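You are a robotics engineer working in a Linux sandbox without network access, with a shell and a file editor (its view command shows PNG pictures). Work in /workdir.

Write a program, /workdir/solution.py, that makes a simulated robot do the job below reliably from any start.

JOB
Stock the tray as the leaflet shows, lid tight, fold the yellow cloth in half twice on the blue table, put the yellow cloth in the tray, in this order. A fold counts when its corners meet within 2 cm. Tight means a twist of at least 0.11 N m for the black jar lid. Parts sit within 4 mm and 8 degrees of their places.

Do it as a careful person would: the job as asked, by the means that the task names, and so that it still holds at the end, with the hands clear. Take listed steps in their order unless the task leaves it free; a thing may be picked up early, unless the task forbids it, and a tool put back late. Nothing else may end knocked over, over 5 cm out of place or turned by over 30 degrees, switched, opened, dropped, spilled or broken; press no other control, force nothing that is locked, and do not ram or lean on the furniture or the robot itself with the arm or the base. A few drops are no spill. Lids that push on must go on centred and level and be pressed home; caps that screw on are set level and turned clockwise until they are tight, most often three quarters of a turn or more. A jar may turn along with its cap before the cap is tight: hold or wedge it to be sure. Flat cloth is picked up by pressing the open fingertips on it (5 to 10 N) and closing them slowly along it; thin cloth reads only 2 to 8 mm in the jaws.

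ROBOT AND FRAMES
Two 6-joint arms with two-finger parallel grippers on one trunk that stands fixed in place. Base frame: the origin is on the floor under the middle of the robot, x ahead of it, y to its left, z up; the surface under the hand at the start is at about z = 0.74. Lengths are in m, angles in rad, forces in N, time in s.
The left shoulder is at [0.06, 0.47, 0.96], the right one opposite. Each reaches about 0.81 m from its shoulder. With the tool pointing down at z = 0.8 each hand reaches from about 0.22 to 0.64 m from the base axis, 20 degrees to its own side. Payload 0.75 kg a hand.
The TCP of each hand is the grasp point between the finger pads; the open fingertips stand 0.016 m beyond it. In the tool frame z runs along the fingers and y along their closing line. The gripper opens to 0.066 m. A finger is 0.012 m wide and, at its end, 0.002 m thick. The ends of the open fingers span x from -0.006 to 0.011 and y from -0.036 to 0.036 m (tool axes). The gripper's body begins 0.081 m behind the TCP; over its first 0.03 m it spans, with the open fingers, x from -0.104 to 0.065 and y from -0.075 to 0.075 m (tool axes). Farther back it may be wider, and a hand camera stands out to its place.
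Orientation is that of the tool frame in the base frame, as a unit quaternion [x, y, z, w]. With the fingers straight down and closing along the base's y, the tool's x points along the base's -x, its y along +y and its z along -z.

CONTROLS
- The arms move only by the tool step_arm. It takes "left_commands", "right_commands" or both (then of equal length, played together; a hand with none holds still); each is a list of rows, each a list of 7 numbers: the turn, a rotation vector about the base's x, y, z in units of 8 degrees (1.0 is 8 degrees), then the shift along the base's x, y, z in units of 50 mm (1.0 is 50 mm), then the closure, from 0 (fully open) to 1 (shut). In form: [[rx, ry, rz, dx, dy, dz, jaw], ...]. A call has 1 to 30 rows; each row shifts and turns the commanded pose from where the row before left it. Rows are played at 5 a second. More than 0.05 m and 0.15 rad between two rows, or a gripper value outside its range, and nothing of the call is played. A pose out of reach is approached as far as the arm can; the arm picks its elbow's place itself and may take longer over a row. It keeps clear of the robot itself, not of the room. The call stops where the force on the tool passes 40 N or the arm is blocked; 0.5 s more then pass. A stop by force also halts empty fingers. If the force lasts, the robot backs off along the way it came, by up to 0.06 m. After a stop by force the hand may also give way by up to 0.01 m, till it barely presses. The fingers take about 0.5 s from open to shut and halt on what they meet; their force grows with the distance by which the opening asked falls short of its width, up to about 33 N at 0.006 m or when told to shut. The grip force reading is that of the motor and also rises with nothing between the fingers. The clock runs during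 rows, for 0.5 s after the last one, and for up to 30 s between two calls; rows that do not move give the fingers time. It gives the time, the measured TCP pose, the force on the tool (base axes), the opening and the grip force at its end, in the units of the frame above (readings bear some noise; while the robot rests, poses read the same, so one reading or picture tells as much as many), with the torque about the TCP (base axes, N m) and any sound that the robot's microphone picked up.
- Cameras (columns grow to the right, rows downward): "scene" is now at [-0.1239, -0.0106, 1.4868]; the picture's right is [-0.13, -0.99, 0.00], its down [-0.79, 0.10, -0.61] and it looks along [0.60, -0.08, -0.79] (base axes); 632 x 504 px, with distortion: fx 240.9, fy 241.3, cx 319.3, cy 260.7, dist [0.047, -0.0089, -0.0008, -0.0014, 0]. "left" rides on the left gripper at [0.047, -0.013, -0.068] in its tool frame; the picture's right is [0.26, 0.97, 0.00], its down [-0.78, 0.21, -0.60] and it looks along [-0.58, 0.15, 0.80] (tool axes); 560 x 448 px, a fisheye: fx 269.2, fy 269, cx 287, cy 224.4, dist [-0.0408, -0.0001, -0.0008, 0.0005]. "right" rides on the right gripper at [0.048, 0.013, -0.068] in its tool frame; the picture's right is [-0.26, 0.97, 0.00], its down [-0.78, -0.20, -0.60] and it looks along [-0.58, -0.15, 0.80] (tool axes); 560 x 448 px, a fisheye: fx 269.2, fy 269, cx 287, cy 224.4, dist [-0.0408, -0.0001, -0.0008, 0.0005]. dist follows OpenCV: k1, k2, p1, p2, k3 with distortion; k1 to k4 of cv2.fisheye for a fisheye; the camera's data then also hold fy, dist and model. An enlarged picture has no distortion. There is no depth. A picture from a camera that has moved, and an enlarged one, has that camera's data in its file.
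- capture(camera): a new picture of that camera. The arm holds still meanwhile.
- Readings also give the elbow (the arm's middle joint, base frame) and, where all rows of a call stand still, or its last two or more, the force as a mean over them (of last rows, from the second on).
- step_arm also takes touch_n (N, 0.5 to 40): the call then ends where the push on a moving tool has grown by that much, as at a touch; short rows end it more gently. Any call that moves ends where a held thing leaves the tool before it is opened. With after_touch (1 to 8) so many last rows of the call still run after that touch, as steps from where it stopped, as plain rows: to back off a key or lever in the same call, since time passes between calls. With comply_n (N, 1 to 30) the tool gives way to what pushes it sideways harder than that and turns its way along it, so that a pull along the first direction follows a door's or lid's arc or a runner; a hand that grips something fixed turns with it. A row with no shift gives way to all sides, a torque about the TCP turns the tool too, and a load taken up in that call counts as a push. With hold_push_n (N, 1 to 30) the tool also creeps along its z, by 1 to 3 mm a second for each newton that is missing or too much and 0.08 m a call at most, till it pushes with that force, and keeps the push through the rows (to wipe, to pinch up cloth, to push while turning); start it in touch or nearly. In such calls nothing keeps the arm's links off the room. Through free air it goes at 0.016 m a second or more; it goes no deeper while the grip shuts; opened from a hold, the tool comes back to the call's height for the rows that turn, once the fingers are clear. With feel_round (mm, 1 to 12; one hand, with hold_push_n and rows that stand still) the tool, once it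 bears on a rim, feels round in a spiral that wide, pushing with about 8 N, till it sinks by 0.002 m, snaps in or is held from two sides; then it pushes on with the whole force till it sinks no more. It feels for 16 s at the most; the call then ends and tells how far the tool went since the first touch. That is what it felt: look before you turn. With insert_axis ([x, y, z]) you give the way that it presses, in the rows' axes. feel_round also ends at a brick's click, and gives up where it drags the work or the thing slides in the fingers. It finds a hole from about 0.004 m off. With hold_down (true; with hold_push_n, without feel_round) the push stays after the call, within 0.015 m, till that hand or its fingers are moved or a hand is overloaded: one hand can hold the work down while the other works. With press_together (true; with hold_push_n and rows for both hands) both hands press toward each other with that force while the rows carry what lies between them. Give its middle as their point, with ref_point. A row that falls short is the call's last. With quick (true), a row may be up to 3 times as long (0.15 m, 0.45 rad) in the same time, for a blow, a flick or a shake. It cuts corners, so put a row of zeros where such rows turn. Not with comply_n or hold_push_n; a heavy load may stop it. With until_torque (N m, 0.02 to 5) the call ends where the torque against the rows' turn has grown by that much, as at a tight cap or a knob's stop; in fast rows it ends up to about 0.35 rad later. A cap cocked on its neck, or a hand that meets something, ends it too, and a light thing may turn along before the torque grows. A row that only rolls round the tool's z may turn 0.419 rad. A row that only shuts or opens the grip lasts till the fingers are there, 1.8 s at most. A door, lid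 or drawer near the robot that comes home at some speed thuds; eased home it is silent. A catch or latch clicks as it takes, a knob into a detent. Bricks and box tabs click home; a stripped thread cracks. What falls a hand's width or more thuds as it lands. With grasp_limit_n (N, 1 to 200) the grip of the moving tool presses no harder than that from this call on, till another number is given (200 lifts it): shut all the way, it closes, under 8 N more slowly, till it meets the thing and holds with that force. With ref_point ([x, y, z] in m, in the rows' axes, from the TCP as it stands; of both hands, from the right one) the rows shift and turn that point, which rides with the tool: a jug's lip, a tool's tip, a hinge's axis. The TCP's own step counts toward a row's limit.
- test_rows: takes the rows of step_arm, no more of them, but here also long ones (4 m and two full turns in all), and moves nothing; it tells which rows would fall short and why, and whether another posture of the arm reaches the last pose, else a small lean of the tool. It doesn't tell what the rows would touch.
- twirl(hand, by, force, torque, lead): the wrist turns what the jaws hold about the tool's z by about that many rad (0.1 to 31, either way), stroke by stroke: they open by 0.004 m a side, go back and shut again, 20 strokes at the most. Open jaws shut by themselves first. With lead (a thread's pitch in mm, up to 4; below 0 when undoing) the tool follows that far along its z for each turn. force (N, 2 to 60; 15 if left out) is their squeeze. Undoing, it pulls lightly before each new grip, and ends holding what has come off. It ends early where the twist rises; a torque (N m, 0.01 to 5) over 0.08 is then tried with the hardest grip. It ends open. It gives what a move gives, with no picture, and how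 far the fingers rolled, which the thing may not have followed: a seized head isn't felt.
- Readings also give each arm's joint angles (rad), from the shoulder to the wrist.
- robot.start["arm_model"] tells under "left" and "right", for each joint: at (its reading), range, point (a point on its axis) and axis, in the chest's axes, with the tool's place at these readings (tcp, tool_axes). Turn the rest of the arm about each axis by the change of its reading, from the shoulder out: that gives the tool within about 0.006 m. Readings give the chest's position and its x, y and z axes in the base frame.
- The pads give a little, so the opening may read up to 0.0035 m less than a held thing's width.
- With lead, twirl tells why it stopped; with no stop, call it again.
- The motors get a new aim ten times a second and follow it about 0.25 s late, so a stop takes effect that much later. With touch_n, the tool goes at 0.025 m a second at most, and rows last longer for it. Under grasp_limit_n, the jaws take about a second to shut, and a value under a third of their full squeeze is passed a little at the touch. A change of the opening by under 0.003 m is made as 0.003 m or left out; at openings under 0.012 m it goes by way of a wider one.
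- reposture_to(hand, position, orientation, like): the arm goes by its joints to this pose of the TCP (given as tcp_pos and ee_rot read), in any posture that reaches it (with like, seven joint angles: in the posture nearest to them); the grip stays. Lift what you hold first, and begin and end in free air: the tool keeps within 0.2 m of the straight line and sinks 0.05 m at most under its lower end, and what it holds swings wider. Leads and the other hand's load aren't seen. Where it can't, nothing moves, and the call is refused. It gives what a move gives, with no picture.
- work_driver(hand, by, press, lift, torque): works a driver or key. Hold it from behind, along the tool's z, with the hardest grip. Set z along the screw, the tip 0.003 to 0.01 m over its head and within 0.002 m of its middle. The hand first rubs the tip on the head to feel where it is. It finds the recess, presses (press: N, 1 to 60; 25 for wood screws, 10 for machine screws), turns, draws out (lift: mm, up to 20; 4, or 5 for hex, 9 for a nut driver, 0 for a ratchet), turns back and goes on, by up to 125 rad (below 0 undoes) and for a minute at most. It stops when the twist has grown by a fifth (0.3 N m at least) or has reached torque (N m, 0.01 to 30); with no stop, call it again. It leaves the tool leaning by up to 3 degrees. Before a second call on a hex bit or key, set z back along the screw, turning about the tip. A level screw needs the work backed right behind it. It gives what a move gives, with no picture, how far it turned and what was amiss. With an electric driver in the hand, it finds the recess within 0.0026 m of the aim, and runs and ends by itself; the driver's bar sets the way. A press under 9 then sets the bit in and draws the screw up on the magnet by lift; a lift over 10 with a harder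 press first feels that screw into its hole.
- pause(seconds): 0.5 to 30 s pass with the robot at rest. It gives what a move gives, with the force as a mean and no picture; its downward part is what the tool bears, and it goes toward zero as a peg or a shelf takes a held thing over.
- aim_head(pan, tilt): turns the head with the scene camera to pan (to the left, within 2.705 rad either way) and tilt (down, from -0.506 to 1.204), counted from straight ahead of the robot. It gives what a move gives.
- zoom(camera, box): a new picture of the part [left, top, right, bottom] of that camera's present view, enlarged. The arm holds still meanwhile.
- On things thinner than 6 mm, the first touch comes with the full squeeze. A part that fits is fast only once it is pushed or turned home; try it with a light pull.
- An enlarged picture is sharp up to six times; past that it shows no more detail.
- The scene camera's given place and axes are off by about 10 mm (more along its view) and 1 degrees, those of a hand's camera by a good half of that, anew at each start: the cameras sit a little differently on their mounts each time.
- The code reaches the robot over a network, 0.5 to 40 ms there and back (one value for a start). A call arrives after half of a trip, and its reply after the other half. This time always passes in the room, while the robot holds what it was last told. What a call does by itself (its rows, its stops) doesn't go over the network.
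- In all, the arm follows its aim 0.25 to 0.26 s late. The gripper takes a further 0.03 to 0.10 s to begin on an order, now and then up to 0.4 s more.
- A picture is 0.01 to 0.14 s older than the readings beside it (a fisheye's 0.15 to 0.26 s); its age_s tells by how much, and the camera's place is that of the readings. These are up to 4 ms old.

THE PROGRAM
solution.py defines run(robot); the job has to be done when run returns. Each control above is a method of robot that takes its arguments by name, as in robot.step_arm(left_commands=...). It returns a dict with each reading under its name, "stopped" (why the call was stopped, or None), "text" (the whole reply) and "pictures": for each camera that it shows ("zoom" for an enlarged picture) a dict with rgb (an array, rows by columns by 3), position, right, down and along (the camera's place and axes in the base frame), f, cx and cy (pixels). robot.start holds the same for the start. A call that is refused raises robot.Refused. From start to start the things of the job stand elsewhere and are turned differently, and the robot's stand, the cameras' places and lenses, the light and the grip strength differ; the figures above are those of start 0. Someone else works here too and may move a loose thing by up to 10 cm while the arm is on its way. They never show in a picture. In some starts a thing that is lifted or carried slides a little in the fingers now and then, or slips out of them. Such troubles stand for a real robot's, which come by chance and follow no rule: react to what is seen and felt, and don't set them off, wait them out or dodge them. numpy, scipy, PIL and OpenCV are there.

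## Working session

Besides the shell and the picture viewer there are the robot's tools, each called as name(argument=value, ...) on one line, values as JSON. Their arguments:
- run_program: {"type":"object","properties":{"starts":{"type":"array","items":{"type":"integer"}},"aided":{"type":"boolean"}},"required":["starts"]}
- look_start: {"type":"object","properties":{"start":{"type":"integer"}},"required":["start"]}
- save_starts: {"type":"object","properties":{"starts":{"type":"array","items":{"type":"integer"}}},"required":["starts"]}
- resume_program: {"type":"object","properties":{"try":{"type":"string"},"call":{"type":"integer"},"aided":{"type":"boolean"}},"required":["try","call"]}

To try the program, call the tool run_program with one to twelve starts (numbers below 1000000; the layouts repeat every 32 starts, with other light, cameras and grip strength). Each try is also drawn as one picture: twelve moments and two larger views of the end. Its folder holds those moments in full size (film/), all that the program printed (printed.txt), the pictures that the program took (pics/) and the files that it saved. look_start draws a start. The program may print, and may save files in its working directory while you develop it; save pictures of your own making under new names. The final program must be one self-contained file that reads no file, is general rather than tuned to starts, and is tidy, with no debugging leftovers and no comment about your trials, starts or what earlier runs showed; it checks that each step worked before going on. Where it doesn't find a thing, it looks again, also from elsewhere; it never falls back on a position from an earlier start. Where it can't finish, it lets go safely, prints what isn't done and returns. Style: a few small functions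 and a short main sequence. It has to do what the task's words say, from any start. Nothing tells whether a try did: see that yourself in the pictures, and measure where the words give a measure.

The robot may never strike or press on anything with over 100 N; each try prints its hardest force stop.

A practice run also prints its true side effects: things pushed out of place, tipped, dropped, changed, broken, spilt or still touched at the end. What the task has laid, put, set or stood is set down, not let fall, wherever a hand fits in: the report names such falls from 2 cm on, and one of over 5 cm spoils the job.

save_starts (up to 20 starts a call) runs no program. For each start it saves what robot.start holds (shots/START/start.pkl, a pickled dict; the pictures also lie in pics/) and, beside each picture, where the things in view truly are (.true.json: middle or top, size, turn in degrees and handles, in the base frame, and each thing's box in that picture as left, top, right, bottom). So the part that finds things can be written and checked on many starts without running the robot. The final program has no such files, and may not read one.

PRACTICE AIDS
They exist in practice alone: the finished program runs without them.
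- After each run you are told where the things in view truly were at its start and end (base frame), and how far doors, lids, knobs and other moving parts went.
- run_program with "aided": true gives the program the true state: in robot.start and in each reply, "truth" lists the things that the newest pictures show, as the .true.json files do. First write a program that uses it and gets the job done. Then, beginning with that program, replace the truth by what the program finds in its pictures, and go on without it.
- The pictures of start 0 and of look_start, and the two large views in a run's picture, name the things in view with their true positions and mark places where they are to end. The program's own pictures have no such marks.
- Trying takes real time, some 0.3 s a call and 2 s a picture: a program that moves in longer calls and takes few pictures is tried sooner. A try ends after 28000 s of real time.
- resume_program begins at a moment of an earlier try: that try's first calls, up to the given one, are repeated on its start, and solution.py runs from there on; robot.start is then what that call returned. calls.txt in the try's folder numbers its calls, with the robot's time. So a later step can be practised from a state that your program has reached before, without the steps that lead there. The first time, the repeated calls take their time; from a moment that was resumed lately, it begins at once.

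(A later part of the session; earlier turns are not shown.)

```bash
cd /workdir && grep -v search runs/011_start34/log.txt | sed -n '/leaflet/,$p' | cut -c1-170; echo; grep -v search runs/011_start35/log.txt | sed -n '/leaflet/,$p' | cut -c1-170
```

```text
[45 t=49] leaflet 0.8650438 [0.6587 0.0217 0.74  ] 0.0
[46 t=56] move right [ 0.3  -0.45  1.06] [-0.7 -0.7 -1.5  0.1  0.6  0.2] [1.  0.4 4. ] 0.066 
[47 t=56] plan jar left [0.5484 0.0852 0.7833] [ 0.15 -0.09 -0.98] [ 0.31 -0.02  0.74]
[48 t=61] move left [0.5484 0.0852 0.8211] [ -8.    5.1 -13.4   1.1   0.7  -0.4] [-13.9  10.2   2.3] 0.061 
[50 t=62] take jar 0.84 [-3.9 -1.6  1.7] [-3.3  6.5 22.9 18.2 10.6 -6.9]
[51 t=63] move left [0.5445 0.0836 0.7929] [ 1.6  0.9  1.5 -0.2 -0.1  0.4] [ 1.9 -0.9  2.7] 0.061 
[52 t=63] move left [0.5445 0.0836 0.7849] [ 0.9  1.2 -0.6 -0.1 -0.   0.3] [ 1.6 -1.4  3.3] 0.061 
[53 t=64] move left [0.5445 0.0836 0.7849] [-0.2 -0.3 -1.1  0.  -0.1 -0.1] [ 3.1 -2.   1.9] 0.061 
[55 t=65] take jar 0.84 [0.1 0.1 0.4] [-0.4 -0.4 -1.7 -0.4 -2.5 -1. ]
[57 t=67] move left [0.5435 0.0837 0.7958] [ -2.3   2.1 -11.9   0.5   0.7  -0.1] [ 2.   0.  -7.2] 0.0428 
[58 t=70] move left [ 0.3101 -0.0201  0.8115] [ 2.2 -2.7 12.8 -0.6 -0.8 -0.4] [ 2.4 -3.6  1.5] 0.0428 
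[59 t=71] move left [ 0.3101 -0.0201  0.7935] [ 0.6 -0.2  3.6 -0.2 -0.3 -0.1] [ 0.4 -1.6  3.2] 0.0428 
[62 t=71] held jar 0.52 [ 0.6  1.1  0.4 -0.  -0.3  0. ]
[63 t=73] move left [ 0.3095 -0.0213  0.786 ] [ 1.3  1.6  0.4 -0.2  0.4  0.7] [-2.4  4.2  1.8] 0.0428 
[64 t=74] move left [ 0.3095 -0.0213  0.786 ] [ 0.   1.6 -1.9  0.3  0.1 -0. ] [-5.6 10.8  0.3] 0.0428 
[65 t=74] move left [ 0.3095 -0.0213  0.786 ] [ 0.2  0.1 -0.1  0.1  0.1 -0. ] [ 1.3 -1.4 -3.6] 0.0428 
[66 t=75] move left [ 0.3095 -0.0213  0.7798] [ 1.1 -2.   3.6 -0.5 -0.6  0. ] [ 1.9 -2.8  6.8] 0.0428 
[67 t=76] move left [ 0.3095 -0.0213  0.7775] [ 1.5 -2.1  5.9 -0.6 -0.4 -0.2] [-0.6 -0.1 11.5] 0.0428 
[67 t=76] put jar 0.0014
[69 t=79] move left [ 0.3107 -0.0225  0.8034] [ -2.6   4.9 -14.8   1.5   0.7  -0.1] [ 0.3 -0.4 -7. ] 0.0547 
[70 t=80] move left [ 0.3081 -0.0176  0.8386] [ 1.4 -2.4  0.4 -0.5 -0.2  0.1] [ 0.4 -0.6 -5.4] 0.0547 
[71 t=83] move left [0.3  0.45 1.06] [ 1.1 -7.1 17.4  0.1 -1.2  0. ] [-0.1  0.  -5.2] 0.0547 
[72 t=83] plan jar right [ 0.3135 -0.0194  0.783 ] [ 0.  0. -1.] [ 0.5691 -0.2034  0.748 ]
[73 t=89] move right [ 0.3135 -0.0194  0.821 ] [ 0.7 -3.  -1.5 -0.6 -0.  -0. ] [-0.1 -0.2  3.4] 0.061 
[75 t=90] take jar 0.89 [-1.6 -2.  -0.1] [ 2.5 -0.9 35.6 -9.1 -2.1  1. ]
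[76 t=91] move right [ 0.3119 -0.0214  0.791 ] [ 0.9 -0.3  0.7  0.2  0.1 -0.2] [1.  1.9 2.5] 0.061 
[77 t=92] move right [ 0.3119 -0.0214  0.783 ] [-0.3 -0.7 -0.7  0.2 -0.1  0. ] [0.8 1.7 2.6] 0.061 
[79 t=92] take jar 0.85 [-0.2 -0.1  0.1] [-0.1 -0.6 -1.1  3.4 -1.   0.5]
[81 t=95] move right [ 0.3115 -0.0225  0.7935] [-1.1 -2.2 -8.  -1.1  0.5  0.1] [ 0.9  2.1 -6.8] 0.0425 
[82 t=98] move right [ 0.5703 -0.2027  0.8419] [-0.5  5.1  3.9 -0.4 -0.8 -0. ] [-15.4  -8.   -1.3] 0.0425 
[83 t=99] move right [ 0.5703 -0.2027  0.8239] [-1.2  2.1  1.3  0.3 -0.3 -0.1] [0.8 0.8 2.6] 0.0425 
[86 t=100] held jar 0.85 [-0.6 -1.1 -1.  -0.2 -0.   0. ]
[87 t=103] move right [ 0.5682 -0.2023  0.8148] [-1.8 -0.  -2.7  0.3  0.7  0.2] [3.2 3.2 1.9] 0.0425 
[88 t=104] move right [ 0.5682 -0.2023  0.8148] [ 1.5 -0.2  0.5 -0.   0.   0.1] [-4.4 -1.  -3.5] 0.0425 
[89 t=104] move right [ 0.5682 -0.2023  0.8148] [-0.8 -0.4 -3.3 -0.2 -0.1  0. ] [ 3.8  1.1 -4.3] 0.0425 
[90 t=105] move right [ 0.5682 -0.2023  0.8148] [-0.9  0.9  2.3 -0.1  0.3  0.1] [-2.2 -2.1 -3.8] 0.0425 
[91 t=106] move right [ 0.5682 -0.2023  0.8148] [ 1.1 -0.5  2.9 -0.   0.   0.1] [ 8.3  3.7 -0.5] 0.0425 
[92 t=106] move right [ 0.5682 -0.2023  0.8148] [ 0.2 -0.8 -1.8  0.  -0.1  0. ] [13.7  7.1 -1.7] 0.0425 
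[93 t=107] move right [ 0.5682 -0.2023  0.807 ] [-0.7  0.4  1.3  0.1 -0.3  0. ] [2.6 1.2 2.8] 0.0425 
[94 t=108] move right [ 0.5682 -0.2023  0.8023] [-0.7  1.1  0.6  0.2 -0.1 -0.2] [-7.7 -4.   1.7] 0.0425 
[95 t=109] move right [ 0.5682 -0.2023  0.7969] [-0.6  0.  -0.7  0.   0.1 -0.2] [-12.6  -7.    1.8] 0.0425 
[96 t=109] move right [ 0.5682 -0.2023  0.7902] [ 0.8  0.2  2.9  0.2 -0.1  0.2] [-5.7 -2.5  6.7] 0.0425 
[97 t=110] move right [ 0.5682 -0.2023  0.7871] [ 1.   0.3  5.9 -0.  -0.2  0.2] [-7.8 -3.6 11.8] 0.0425 
[97 t=110] put jar 0.0042
[99 t=112] move right [ 0.5687 -0.203   0.806 ] [-1.8 -0.8 -9.7 -0.4  0.6 -0.1] [ 2.5  2.1 -5.3] 0.0546 
[100 t=113] move right [ 0.5669 -0.2038  0.8463] [ 1.4  0.9 -0.1 -0.  -0.   0.2] [ 3.   2.1 -5.3] 0.0546 
[101 t=113] truth white tester jar [0.571, -0.202, 0.776] 84.0 0
[101 t=113] truth black jar lid [0.459, 0.07, 0.747] -119.0 0
[101 t=113] truth tester spray [0.508, 0.185, 0.779] 75.0 0
[101 t=113] truth orange roll-on [0.28, 0.043, 0.775] -27.0 0
[101 t=113] truth massage stick [0.412, -0.047, 0.749] -74.0 88
[101 t=113] truth wooden tray [0.45, -0.282, 0.755] -90.0 0
[102 t=117] move right [ 0.3  -0.45  1.06] [ 6.8  4.7 22.7 -2.2 -0.7  0.4] [6.2 0.6 3.1] 0.0546 
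[103 t=117] plan lid right [0.4583 0.0694 0.7575] [ 0.35  0.35 -0.87] [ 0.5702 -0.2031  0.7922]
[104 t=123] move right [0.4583 0.0694 0.7839] [ -7.4  -8.9 -18.1  -1.3   0.8  -0.4] [ -8.  -10.4   4.4] 0.0615 
[106 t=124] take lid 0.87 [-1.9 -2.5 -1.1] [ -4.7  -5.5   9.7 -20.7  10.  -10.7]
[107 t=125] move right [0.4564 0.0669 0.7564] [-2.1  1.9  0.8  0.1  0.4  0.1] [ -7.7 -12.    4.4] 0.0615 
[108 t=126] move right [0.4564 0.0669 0.7564] [1.4 0.6 1.2 0.2 0.  0.3] [ 1.7  2.9 -1.2] 0.0615 
[109 t=126] move right [0.4564 0.0669 0.7564] [ 2.2  0.2  0.6  0.3 -0.5 -0.2] [ 7.2 11.8 -1.3] 0.0615 
[110 t=127] move right [0.4564 0.0669 0.7564] [ 1.8 -0.1  0.6  0.2 -0.3 -0.2] [ 5.7  7.4 -2.2] 0.0615 
[111 t=128] move right [0.4564 0.0669 0.7564] [ 0.7 -1.1  0.7 -0.1 -0.   0.5] [ 3.4  3.9 -0.9] 0.0615 
[112 t=128] move right [0.4564 0.0669 0.7564] [ 0.3 -1.2  0.8 -0.1  0.3  0.1] [-1.9 -5.2  5.4] 0.0617 
[114 t=129] take lid 0.86 [ 0.  -0.3 -0. ] [ 0.3 -0.9  0.8 -1.8  4.7  2.5]
[116 t=132] move right [0.4593 0.064  0.7691] [ -7.   -0.5 -12.1  -0.9   0.7  -0. ] [ 9.9 14.6 -6.3] 0.0442 
[117 t=134] move right [ 0.5665 -0.2031  0.8526] [ 0.5  4.1  6.1 -0.4 -0.5  0. ] [11.1  7.6 -2.6] 0.0442 
[118 t=135] move right [ 0.5665 -0.2031  0.8346] [-0.7  1.4  5.9  0.1 -0.5 -0.1] [-3.5 -2.9  2.1] 0.0442 
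[121 t=136] held lid 0.49 [-0.5 -1.6 -0.1 -0.2 -0.4  0.1]
[122 t=140] move right [ 0.5668 -0.2058  0.8263] [-0.7  0.4  0.4  0.5  0.4  0.3] [-9.4 -3.7  3. ] 0.0442 
[123 t=141] move right [ 0.5668 -0.2058  0.8263] [ 0.5 -0.5  0.7  0.1  0.3  0. ] [ 3.5  0.3 -2.3] 0.0442 
[124 t=142] move right [ 0.5668 -0.2058  0.8263] [ 0.4 -0.4  0.6  0.   0.2  0.2] [ 4.1  0.8 -1.2] 0.0442 
[125 t=142] move right [ 0.5668 -0.2058  0.8263] [ 0.3  2.   0.6 -0.1 -0.2  0.2] [ 8.   3.1 -1.5] 0.0442 
[126 t=143] move right [ 0.5668 -0.2058  0.8263] [-0.4  0.9 -2.1 -0.1 -0.2 -0.2] [ 5.9  2.8 -2.9] 0.0442 
[127 t=144] move right [ 0.5668 -0.2058  0.8263] [-1.  -0.6 -1.5 -0.2  0.2 -0.1] [-2.  -0.4 -3.9] 0.0442 
[128 t=145] move right [ 0.5668 -0.2058  0.8188] [ 1.5  0.5  4.3  0.3 -0.4  0.1] [-2.3 -0.2  2.1] 0.0442 
[128 t=145] put lid 0.0128
[129 t=145] move right [ 0.5668 -0.2058  0.8343] [-0.6 -2.  -7.3 -0.1  0.4 -0.4] [ 3.2  2.3 -6.2] 0.0442 
[132 t=146] held lid 0.81 [ 0.6  0.2 -0.7  0.2 -1.4 -0.1]
[133 t=150] move right [ 0.5675 -0.2017  0.8261] [-1.2 -1.   4.2 -2.4 -0.1  0. ] [-7.5 -5.5  1.4] 0.0442 
[134 t=151] move right [ 0.5675 -0.2017  0.8261] [ 0.7  0.9  0.7 -0.1 -0.2 -0. ] [1.6 1.  2.5] 0.0442 
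[135 t=152] move right [ 0.5675 -0.2017  0.8261] [-0.5  1.1 -0.8  0.1  0.1  0.2] [ 7.2  4.7 -2.4] 0.0442 
[136 t=152] move right [ 0.5675 -0.2017  0.8261] [-1.  -0.6 -2.2 -0.1  0.3  0.1] [ 1.6  0.8 -3.2] 0.0442 
[137 t=153] move right [ 0.5675 -0.2017  0.8261] [ 0.1 -1.2 -0.5 -0.   0.  -0.4] [-1.4 -0.6 -3.9] 0.0442 
[138 t=154] move right [ 0.5675 -0.2017  0.8261] [ 0.5  0.4  0.4  0.1  0.  -0.1] [-1.1  0.  -3.6] 0.0442 
[139 t=154] move right [ 0.5675 -0.2017  0.8205] [ 0.9  0.8  4.4  0.3 -0.2  0.3] [0.4 1.1 3.3] 0.0442 
[139 t=154] put lid 0.0148
[140 t=155] move right [ 0.5675 -0.2017  0.8341] [-2.  -2.  -8.8 -0.6  0.5  0.2] [ 2.1  1.2 -6. ] 0.0442 
[143 t=156] held lid 0.39 [-1.2  0.9 -0.1  0.1 -4.1 -0.1]
[144 t=157] move right [ 0.5678 -0.2027  0.8256] [-0.7  1.4  4.6  0.3 -0.4  0.2] [-9.2 -6.7  1.4] 0.0442 
[145 t=158] move right [ 0.5678 -0.2027  0.8256] [ 0.4 -1.1  0.5 -0.1 -0.4 -0.3] [-9.  -6.3  1.5] 0.0442 
[146 t=159] move right [ 0.5678 -0.2027  0.8256] [ 1.  -0.2 -1.2 -0.1  0.1 -0.2] [-9.1 -5.7  1.3] 0.0442 
[147 t=159] move right [ 0.5678 -0.2027  0.8256] [ 0.2  0.7 -1.5 -0.1  0.3  0.3] [ 9.5  5.2 -4.1] 0.0442 
[148 t=160] move right [ 0.5678 -0.2027  0.8256] [-0.2 -0.1 -2.2 -0.1  0.3  0.1] [ 9.7  6.5 -3.7] 0.0442 
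[149 t=161] move right [ 0.5678 -0.2027  0.8256] [-0.2 -1.  -0.8  0.   0.  -0.3] [10.7  7.3 -3.4] 0.0442 
[150 t=162] move right [ 0.5678 -0.2027  0.8188] [ 0.3 -0.2  4.2  0.3 -0.4 -0. ] [-3.7 -2.2  1.9] 0.0442 
[150 t=162] put lid 0.0134
[151 t=162] move right [ 0.5678 -0.2027  0.8336] [-0.7 -1.9 -4.8 -0.5  0.5 -0.2] [ 1.2  1.  -5.1] 0.0442 
[154 t=163] held lid 0.4 [ 0.5 -0.6  0.6  0.4  1.2 -0.2]
[155 t=165] move right [ 0.5675 -0.2036  0.8264] [-0.1  2.5  1.5  1.4  0.9  0.3] [10.3  5.3 -4.2] 0.0442 
[156 t=166] move right [ 0.5675 -0.2036  0.8264] [-0.  -0.4 -0.5  0.2  0.1 -0.2] [12.1  5.2 -4.2] 0.0442 
[157 t=167] move right [ 0.5675 -0.2036  0.8199] [ 0.   0.4  5.4  0.2 -0.3  0.2] [ 0.7 -0.1  3.7] 0.0442 
[157 t=167] put lid 0.0149
[159 t=169] move right [ 0.5676 -0.2031  0.8437] [-1.6 -0.7 -5.3 -0.4  0.4  0. ] [ 0.8  0.6 -6.3] 0.0563 
[160 t=170] move right [ 0.566  -0.2038  0.8885] [ 2.1  1.1  0.   0.   0.1 -0. ] [ 2.5  0.7 -5.1] 0.0563 
[161 t=173] move right [ 0.3  -0.45  1.06] [ 4.7  3.9 19.3 -0.3 -1.8  0.3] [5.8 0.4 2.7] 0.0563 

[45 t=50] leaflet 0.8826416 [0.6541 0.081  0.74  ] 0.0
[46 t=57] move left [0.3  0.45 1.06] [ 0.2  1.9 -0.2  0.7  0.5 -0.1] [ 0.5 -0.3  2.9] 0.0661 
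[47 t=57] plan jar left [0.5072 0.1334 0.7833] [ 0.15 -0.09 -0.98] [ 0.39 -0.02  0.74]
[48 t=63] move left [0.5072 0.1334 0.8211] [-2.   1.8 -4.8 -0.   0.6 -0.3] [ 2.1 -1.7  3.4] 0.0612 
[50 t=64] take jar 0.92 [-4.4 -1.   0.7] [ 2.6  2.7 31.6 -0.7  9.4 -4.4]
[51 t=65] move left [0.5027 0.1324 0.792 ] [0.9 0.6 0.5 0.1 0.2 0.3] [ 1.1 -1.   3.1] 0.0612 
[52 t=66] move left [0.5027 0.1324 0.784 ] [ 0.8  0.6  0.7  0.2 -0.1 -0.2] [ 1.6 -2.4  4.5] 0.0612 
[53 t=66] move left [0.5027 0.1324 0.784 ] [-0.6 -0.2 -1.2 -0.1  0.1  0.3] [ 2.8 -1.4  3.1] 0.0612 
[55 t=67] take jar 0.8 [-0.1  0.1  0.1] [-1.2 -0.4 -1.9 -1.9  2.1  5.7]
[57 t=70] move left [0.5013 0.132  0.7941] [-2.7  1.9 -8.4  0.5  0.9  0.1] [ 0.3 -0.5 -6.4] 0.0426 
[58 t=72] move left [ 0.3894 -0.0198  0.8113] [ 2.9 -2.2  5.9  0.5 -1.7 -0.6] [ 2.1 -2.5  1.8] 0.0426 
[59 t=73] move left [ 0.3894 -0.0198  0.7933] [ 0.2  0.  -0.9 -0.  -0.3  0.4] [ 2.5 -3.2  1.6] 0.0426 
[62 t=74] held jar 0.6 [ 0.3  0.4  0.1 -0.6 -1.3  0.1]
[63 t=75] move left [ 0.3906 -0.0201  0.7855] [ 0.   2.1  0.9  0.1  0.1 -0. ] [-9.8 13.8  0.6] 0.0426 
[64 t=76] move left [ 0.3906 -0.0201  0.7855] [ 0.6  1.1 -0.3  0.1  0.1 -0. ] [-9.1 13.8  1. ] 0.0426 
[65 t=76] move left [ 0.3906 -0.0201  0.7855] [-0.1 -0.5  0.2 -0.3  0.2  0.1] [-9.3 14.5  0.2] 0.0426 
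[66 t=77] move left [ 0.3906 -0.0201  0.7797] [ 1.1 -1.7  3.3 -0.3 -0.2  0.2] [0.  1.7 3.5] 0.0426 
[67 t=78] move left [ 0.3906 -0.0201  0.777 ] [ 1.3 -2.2  5.8 -0.2 -0.7 -0.2] [ 0.4 -1.2  9.1] 0.0426 
[67 t=78] put jar 0.0013
[69 t=80] move left [ 0.3916 -0.022   0.8028] [ -2.9   5.  -16.2   1.3   0.8   0.1] [ 0.3 -0.7 -6.1] 0.0547 
[70 t=82] move left [ 0.3887 -0.0171  0.8366] [ 0.8 -2.4  0.4 -0.4  0.  -0.3] [ 1.4 -1.2 -5.3] 0.0547 
[71 t=85] move left [0.3  0.45 1.06] [ 5.4 -7.9 19.7 -1.7 -0.8  0.5] [ 0.6  0.3 -2.9] 0.0547 
[72 t=85] plan jar right [ 0.396  -0.023   0.7833] [ 0.12  0.12 -0.98] [ 0.5745 -0.2041  0.748 ]
[73 t=90] move right [ 0.396  -0.023   0.8211] [-5.9 -2.8 -9.  -0.8  0.4  0.2] [0.6 1.4 3.1] 0.0612 
[75 t=91] take jar 0.87 [-1.6 -1.7  0.2] [ -4.1  -1.1  26.6 -13.2   6.7   3.1]
[76 t=92] move right [ 0.3943 -0.0248  0.7915] [-1.2 -1.4 -1.6 -0.7  0.4 -0.1] [-3.6 -4.   3.7] 0.0612 
[77 t=93] move right [ 0.3943 -0.0248  0.7835] [ 1.2  2.   2.4  0.4 -0.4  0. ] [-0.3  0.3  3.5] 0.0612 
[78 t=94] move right [ 0.3943 -0.0248  0.7835] [-0.6 -0.6 -1.6  0.3 -0.   0. ] [-0.7 -0.4  2.4] 0.0612 
[79 t=94] move right [ 0.3943 -0.0248  0.7835] [-0.2  0.1 -0.5  0.   0.4  0. ] [-7.3 -9.4  1.5] 0.0612 
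[81 t=95] take jar 0.84 [0.3 0.  0.2] [-0.2  0.3 -0.5  0.5  6.4  0.6]
[83 t=98] move right [ 0.3951 -0.025   0.7952] [-0.2 -1.4 -5.  -0.3  0.2 -0. ] [ 7.   9.5 -5.6] 0.0426 
[84 t=100] move right [ 0.5748 -0.2041  0.8427] [-88.6 111.9  45.7  -0.3  -0.3  16.8] [-0.5 -0.9  0.1] 0.0 stopped in row 6 (right hand): the held thing left the tool; th
[86 t=102] move right [ 0.4862 -0.0922  0.9083] [ 0.8  0.4 -1.2 -0.   0.1 -0.2] [ 1.1  2.1 -5.5] 0.0551 
[87 t=103] move right [ 0.487  -0.0918  0.9571] [ 2.1  0.7 -0.7 -0.  -0.   0.1] [ 3.2  1.5 -4.6] 0.0551 
[88 t=106] move right [ 0.3  -0.45  1.06] [ 3.7  5.9 21.   0.2 -2.   0.2] [7.3 1.2 3.2] 0.0551 
[89 t=106] plan jar right [ 0.4559 -0.1059  0.7721] [ 0.3  -0.4  -0.87] [ 0.408  -0.038   0.7623]
[90 t=113] move right [ 0.4559 -0.1059  0.8147] [ -9.7  -6.6 -11.1  -1.6   1.    0.1] [-8.  -9.8  2.5] 0.0612 
[92 t=114] take jar 0.85 [-0.8 -0.3 -0.8] [ -8.2  -5.6  32.1 -24.9  17.1  13.4]
[93 t=115] move right [ 0.4547 -0.1064  0.7792] [-0.1 -1.5  0.2 -0.2  0.  -0.1] [-7.6 -8.7  3.2] 0.0612 
[94 t=115] move right [ 0.4547 -0.1064  0.7712] [ 0.8  0.2  0.6  0.2 -0.1  0.1] [-6.9 -9.3  3.1] 0.0612 
[96 t=116] take jar 0.84 [ 0.2 -0.7 -0.4] [ 0.7  1.1  0.6  5.9 -3.6 -3.8]
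[98 t=119] move right [ 0.4562 -0.1055  0.7835] [-1.4 -2.2 -8.1 -0.8  0.5 -0.1] [ 9.3 11.5 -7. ] 0.0426 
[100 t=126] move right [ 0.3873 -0.0173  0.8025] [ 2.2  0.9  6.9 -3.5  2.2  0. ] [1.9 1.2 2.1] 0.0426 
[101 t=127] move right [ 0.3873 -0.0173  0.7845] [-2.3 -0.8 -8.3 -0.6  0.3  0.2] [12.4 12.5 -6.2] 0.0426 
[104 t=128] held jar 0.69 [-1.5  0.3  6.5  0.7 -2.3  1.2]
[105 t=129] move right [ 0.3899 -0.0203  0.7804] [ 0.5 -1.5 -0.9  0.   0.2 -0.4] [ 1.6  1.  -7. ] 0.0426 
[106 t=130] move right [ 0.3899 -0.0203  0.7804] [ 1.8  0.2  3.2  0.1 -0.1  0. ] [-0.4 -1.  -5.4] 0.0426 
[107 t=130] move right [ 0.3899 -0.0203  0.7804] [-1.2  1.4 -0.5  0.2 -0.4  0.2] [ 5.3  5.6 -0.1] 0.0426 
[108 t=131] move right [ 0.3899 -0.0203  0.7804] [-2.2  0.8  1.3 -0.1  0.1  0.5] [-8.  -6.8 -0.6] 0.0426 
[109 t=132] move right [ 0.3899 -0.0203  0.7804] [ 1.5 -0.1  1.5  0.2 -0.1 -0.1] [-0.8 -1.3 -0.1] 0.0426 
[110 t=132] move right [ 0.3899 -0.0203  0.7804] [ 1.8 -0.   1.4  0.2 -0.1 -0.1] [-3.2 -4.2  0.3] 0.0426 
[111 t=133] move right [ 0.3899 -0.0203  0.7758] [ 0.7  0.7  3.3  0.2 -0.2 -0.1] [0.6 0.8 3.1] 0.0426 
[112 t=134] move right [ 0.3899 -0.0203  0.7731] [-0.2 -0.6  1.3  0.  -0.2 -0.2] [-3.9 -4.   4.8] 0.0426 
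[113 t=135] move right [ 0.3899 -0.0203  0.7684] [ 1.1  1.8  6.   0.4 -0.  -0.4] [-9.3 -9.8 10. ] 0.0426 
[113 t=135] put jar -0.002
[115 t=137] move right [ 0.3899 -0.0198  0.7877] [-2.4 -2.1 -8.6 -0.6  0.5  0.4] [ 8.3  8.4 -6.3] 0.0543 
[116 t=138] move right [ 0.3876 -0.0219  0.8291] [ 1.2  1.6  0.2  0.1 -0.1 -0.3] [ 1.   0.9 -5.7] 0.0543 
[118 t=146] move right [ 0.3  -0.45  1.06] [ 4.   7.1 17.4 -2.5  1.7  1.7] [ 1.8  1.1 -5.2] 0.0543 
[119 t=146] plan jar right [ 0.3823 -0.0058  0.7702] [ 0.34 -0.33 -0.88] [ 0.5745 -0.2041  0.748 ]
[120 t=156] move right [ 0.3823 -0.0058  0.8146] [ -4.5  -8.6 -11.2  -0.6   2.3  -0.2] [-6.1 -9.7  1.9] 0.0604 
[122 t=157] take jar 0.0 [0. 0. 0.] [-4.4 -8.3 33.2 -9.3 40.2 -3.9]
[123 t=158] move right [ 0.3778 -0.0142  0.8834] [ 0.1  1.7 -8.1 -1.   0.3 -0.3] [ 0.2  3.9 -4.1] 0.0604 
[125 t=166] move right [ 0.3  -0.45  1.06] [ 4.3  5.2 20.4 -3.   0.6 -0.8] [6.5 0.3 0.6] 0.0604 
[126 t=166] plan jar right [ 0.4496 -0.0658  0.7724] [ 0. -0. -1.] [0.39   0.0055 0.7623]
[127 t=172] move right [ 0.4496 -0.0658  0.8147] [ -9.6  -4.8 -11.3  -1.4   0.4   0. ] [-8.9 -9.   1.5] 0.0604 
[129 t=173] take jar 0.89 [-0.3 -1.4 -1.1] [ -8.6  -2.9  32.2 -20.2   5.    3.7]
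[130 t=174] move right [ 0.4494 -0.0672  0.7792] [ 3.  -1.7  1.2  0.1 -0.2 -0.4] [1.  1.3 3.3] 0.0604 
[131 t=174] move right [ 0.4494 -0.0672  0.7712] [-1.8 -1.4 -3.9 -0.5  0.4 -0.1] [-11.3 -10.8   2.3] 0.0604 
[132 t=175] move right [ 0.4494 -0.0672  0.7712] [-0.7  0.8 -3.7  0.1  0.1 -0. ] [12.1 13.4 -5.1] 0.0604 
[133 t=176] move right [ 0.4494 -0.0672  0.7712] [-1.  -2.1 -3.5 -0.5  0.6 -0.1] [ 1.9  1.8 -6.4] 0.0604 
[134 t=177] move right [ 0.4494 -0.0672  0.7712] [ 2.2  0.4  2.4  0.2 -0.6  0.2] [ 5.   5.2 -4.5] 0.0604 
[135 t=177] move right [ 0.4494 -0.0672  0.7712] [ 0.5  1.2  2.1  0.3 -0.2  0.2] [ 4.7  4.2 -0.3] 0.0604 
[136 t=178] move right [ 0.4494 -0.0672  0.7712] [-0.4  0.9  1.3  0.1 -0.2 -0.2] [ 0.5 -0.3  0.3] 0.0604 
[138 t=179] take jar 0.86 [-0.3 -0.  -0.1] [-0.2  1.   1.3  2.6 -3.6 -6.7]
[140 t=181] move right [ 0.448  -0.067   0.7842] [-0.9 -0.7 -6.2 -0.3  0.3 -0.1] [ 1.4  2.  -6.8] 0.0426 
[141 t=184] move right [ 0.3901 -0.0261  0.8036] [ 35.8 -21.8   2.4  -1.    2.4 -66.5] [-1.  -0.9  0.2] 0.0 stopped in row 8 (right hand): the held thing left the tool; t
[143 t=187] move right [ 0.426  -0.0479  0.826 ] [ -1.8  -2.5 -12.9  -1.    0.8  -0.2] [ 2.   1.6 -5.2] 0.0551 
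[144 t=188] move right [ 0.4241 -0.0504  0.8632] [ 1.6  2.2  0.4  0.1 -0.1 -0.1] [ 2.3  3.3 -4.7] 0.0551 
[145 t=190] move right [ 0.3  -0.45  1.06] [ 6.5  2.8 21.9  0.8 -1.2  0.1] [5.4 0.4 1.3] 0.0551 
```

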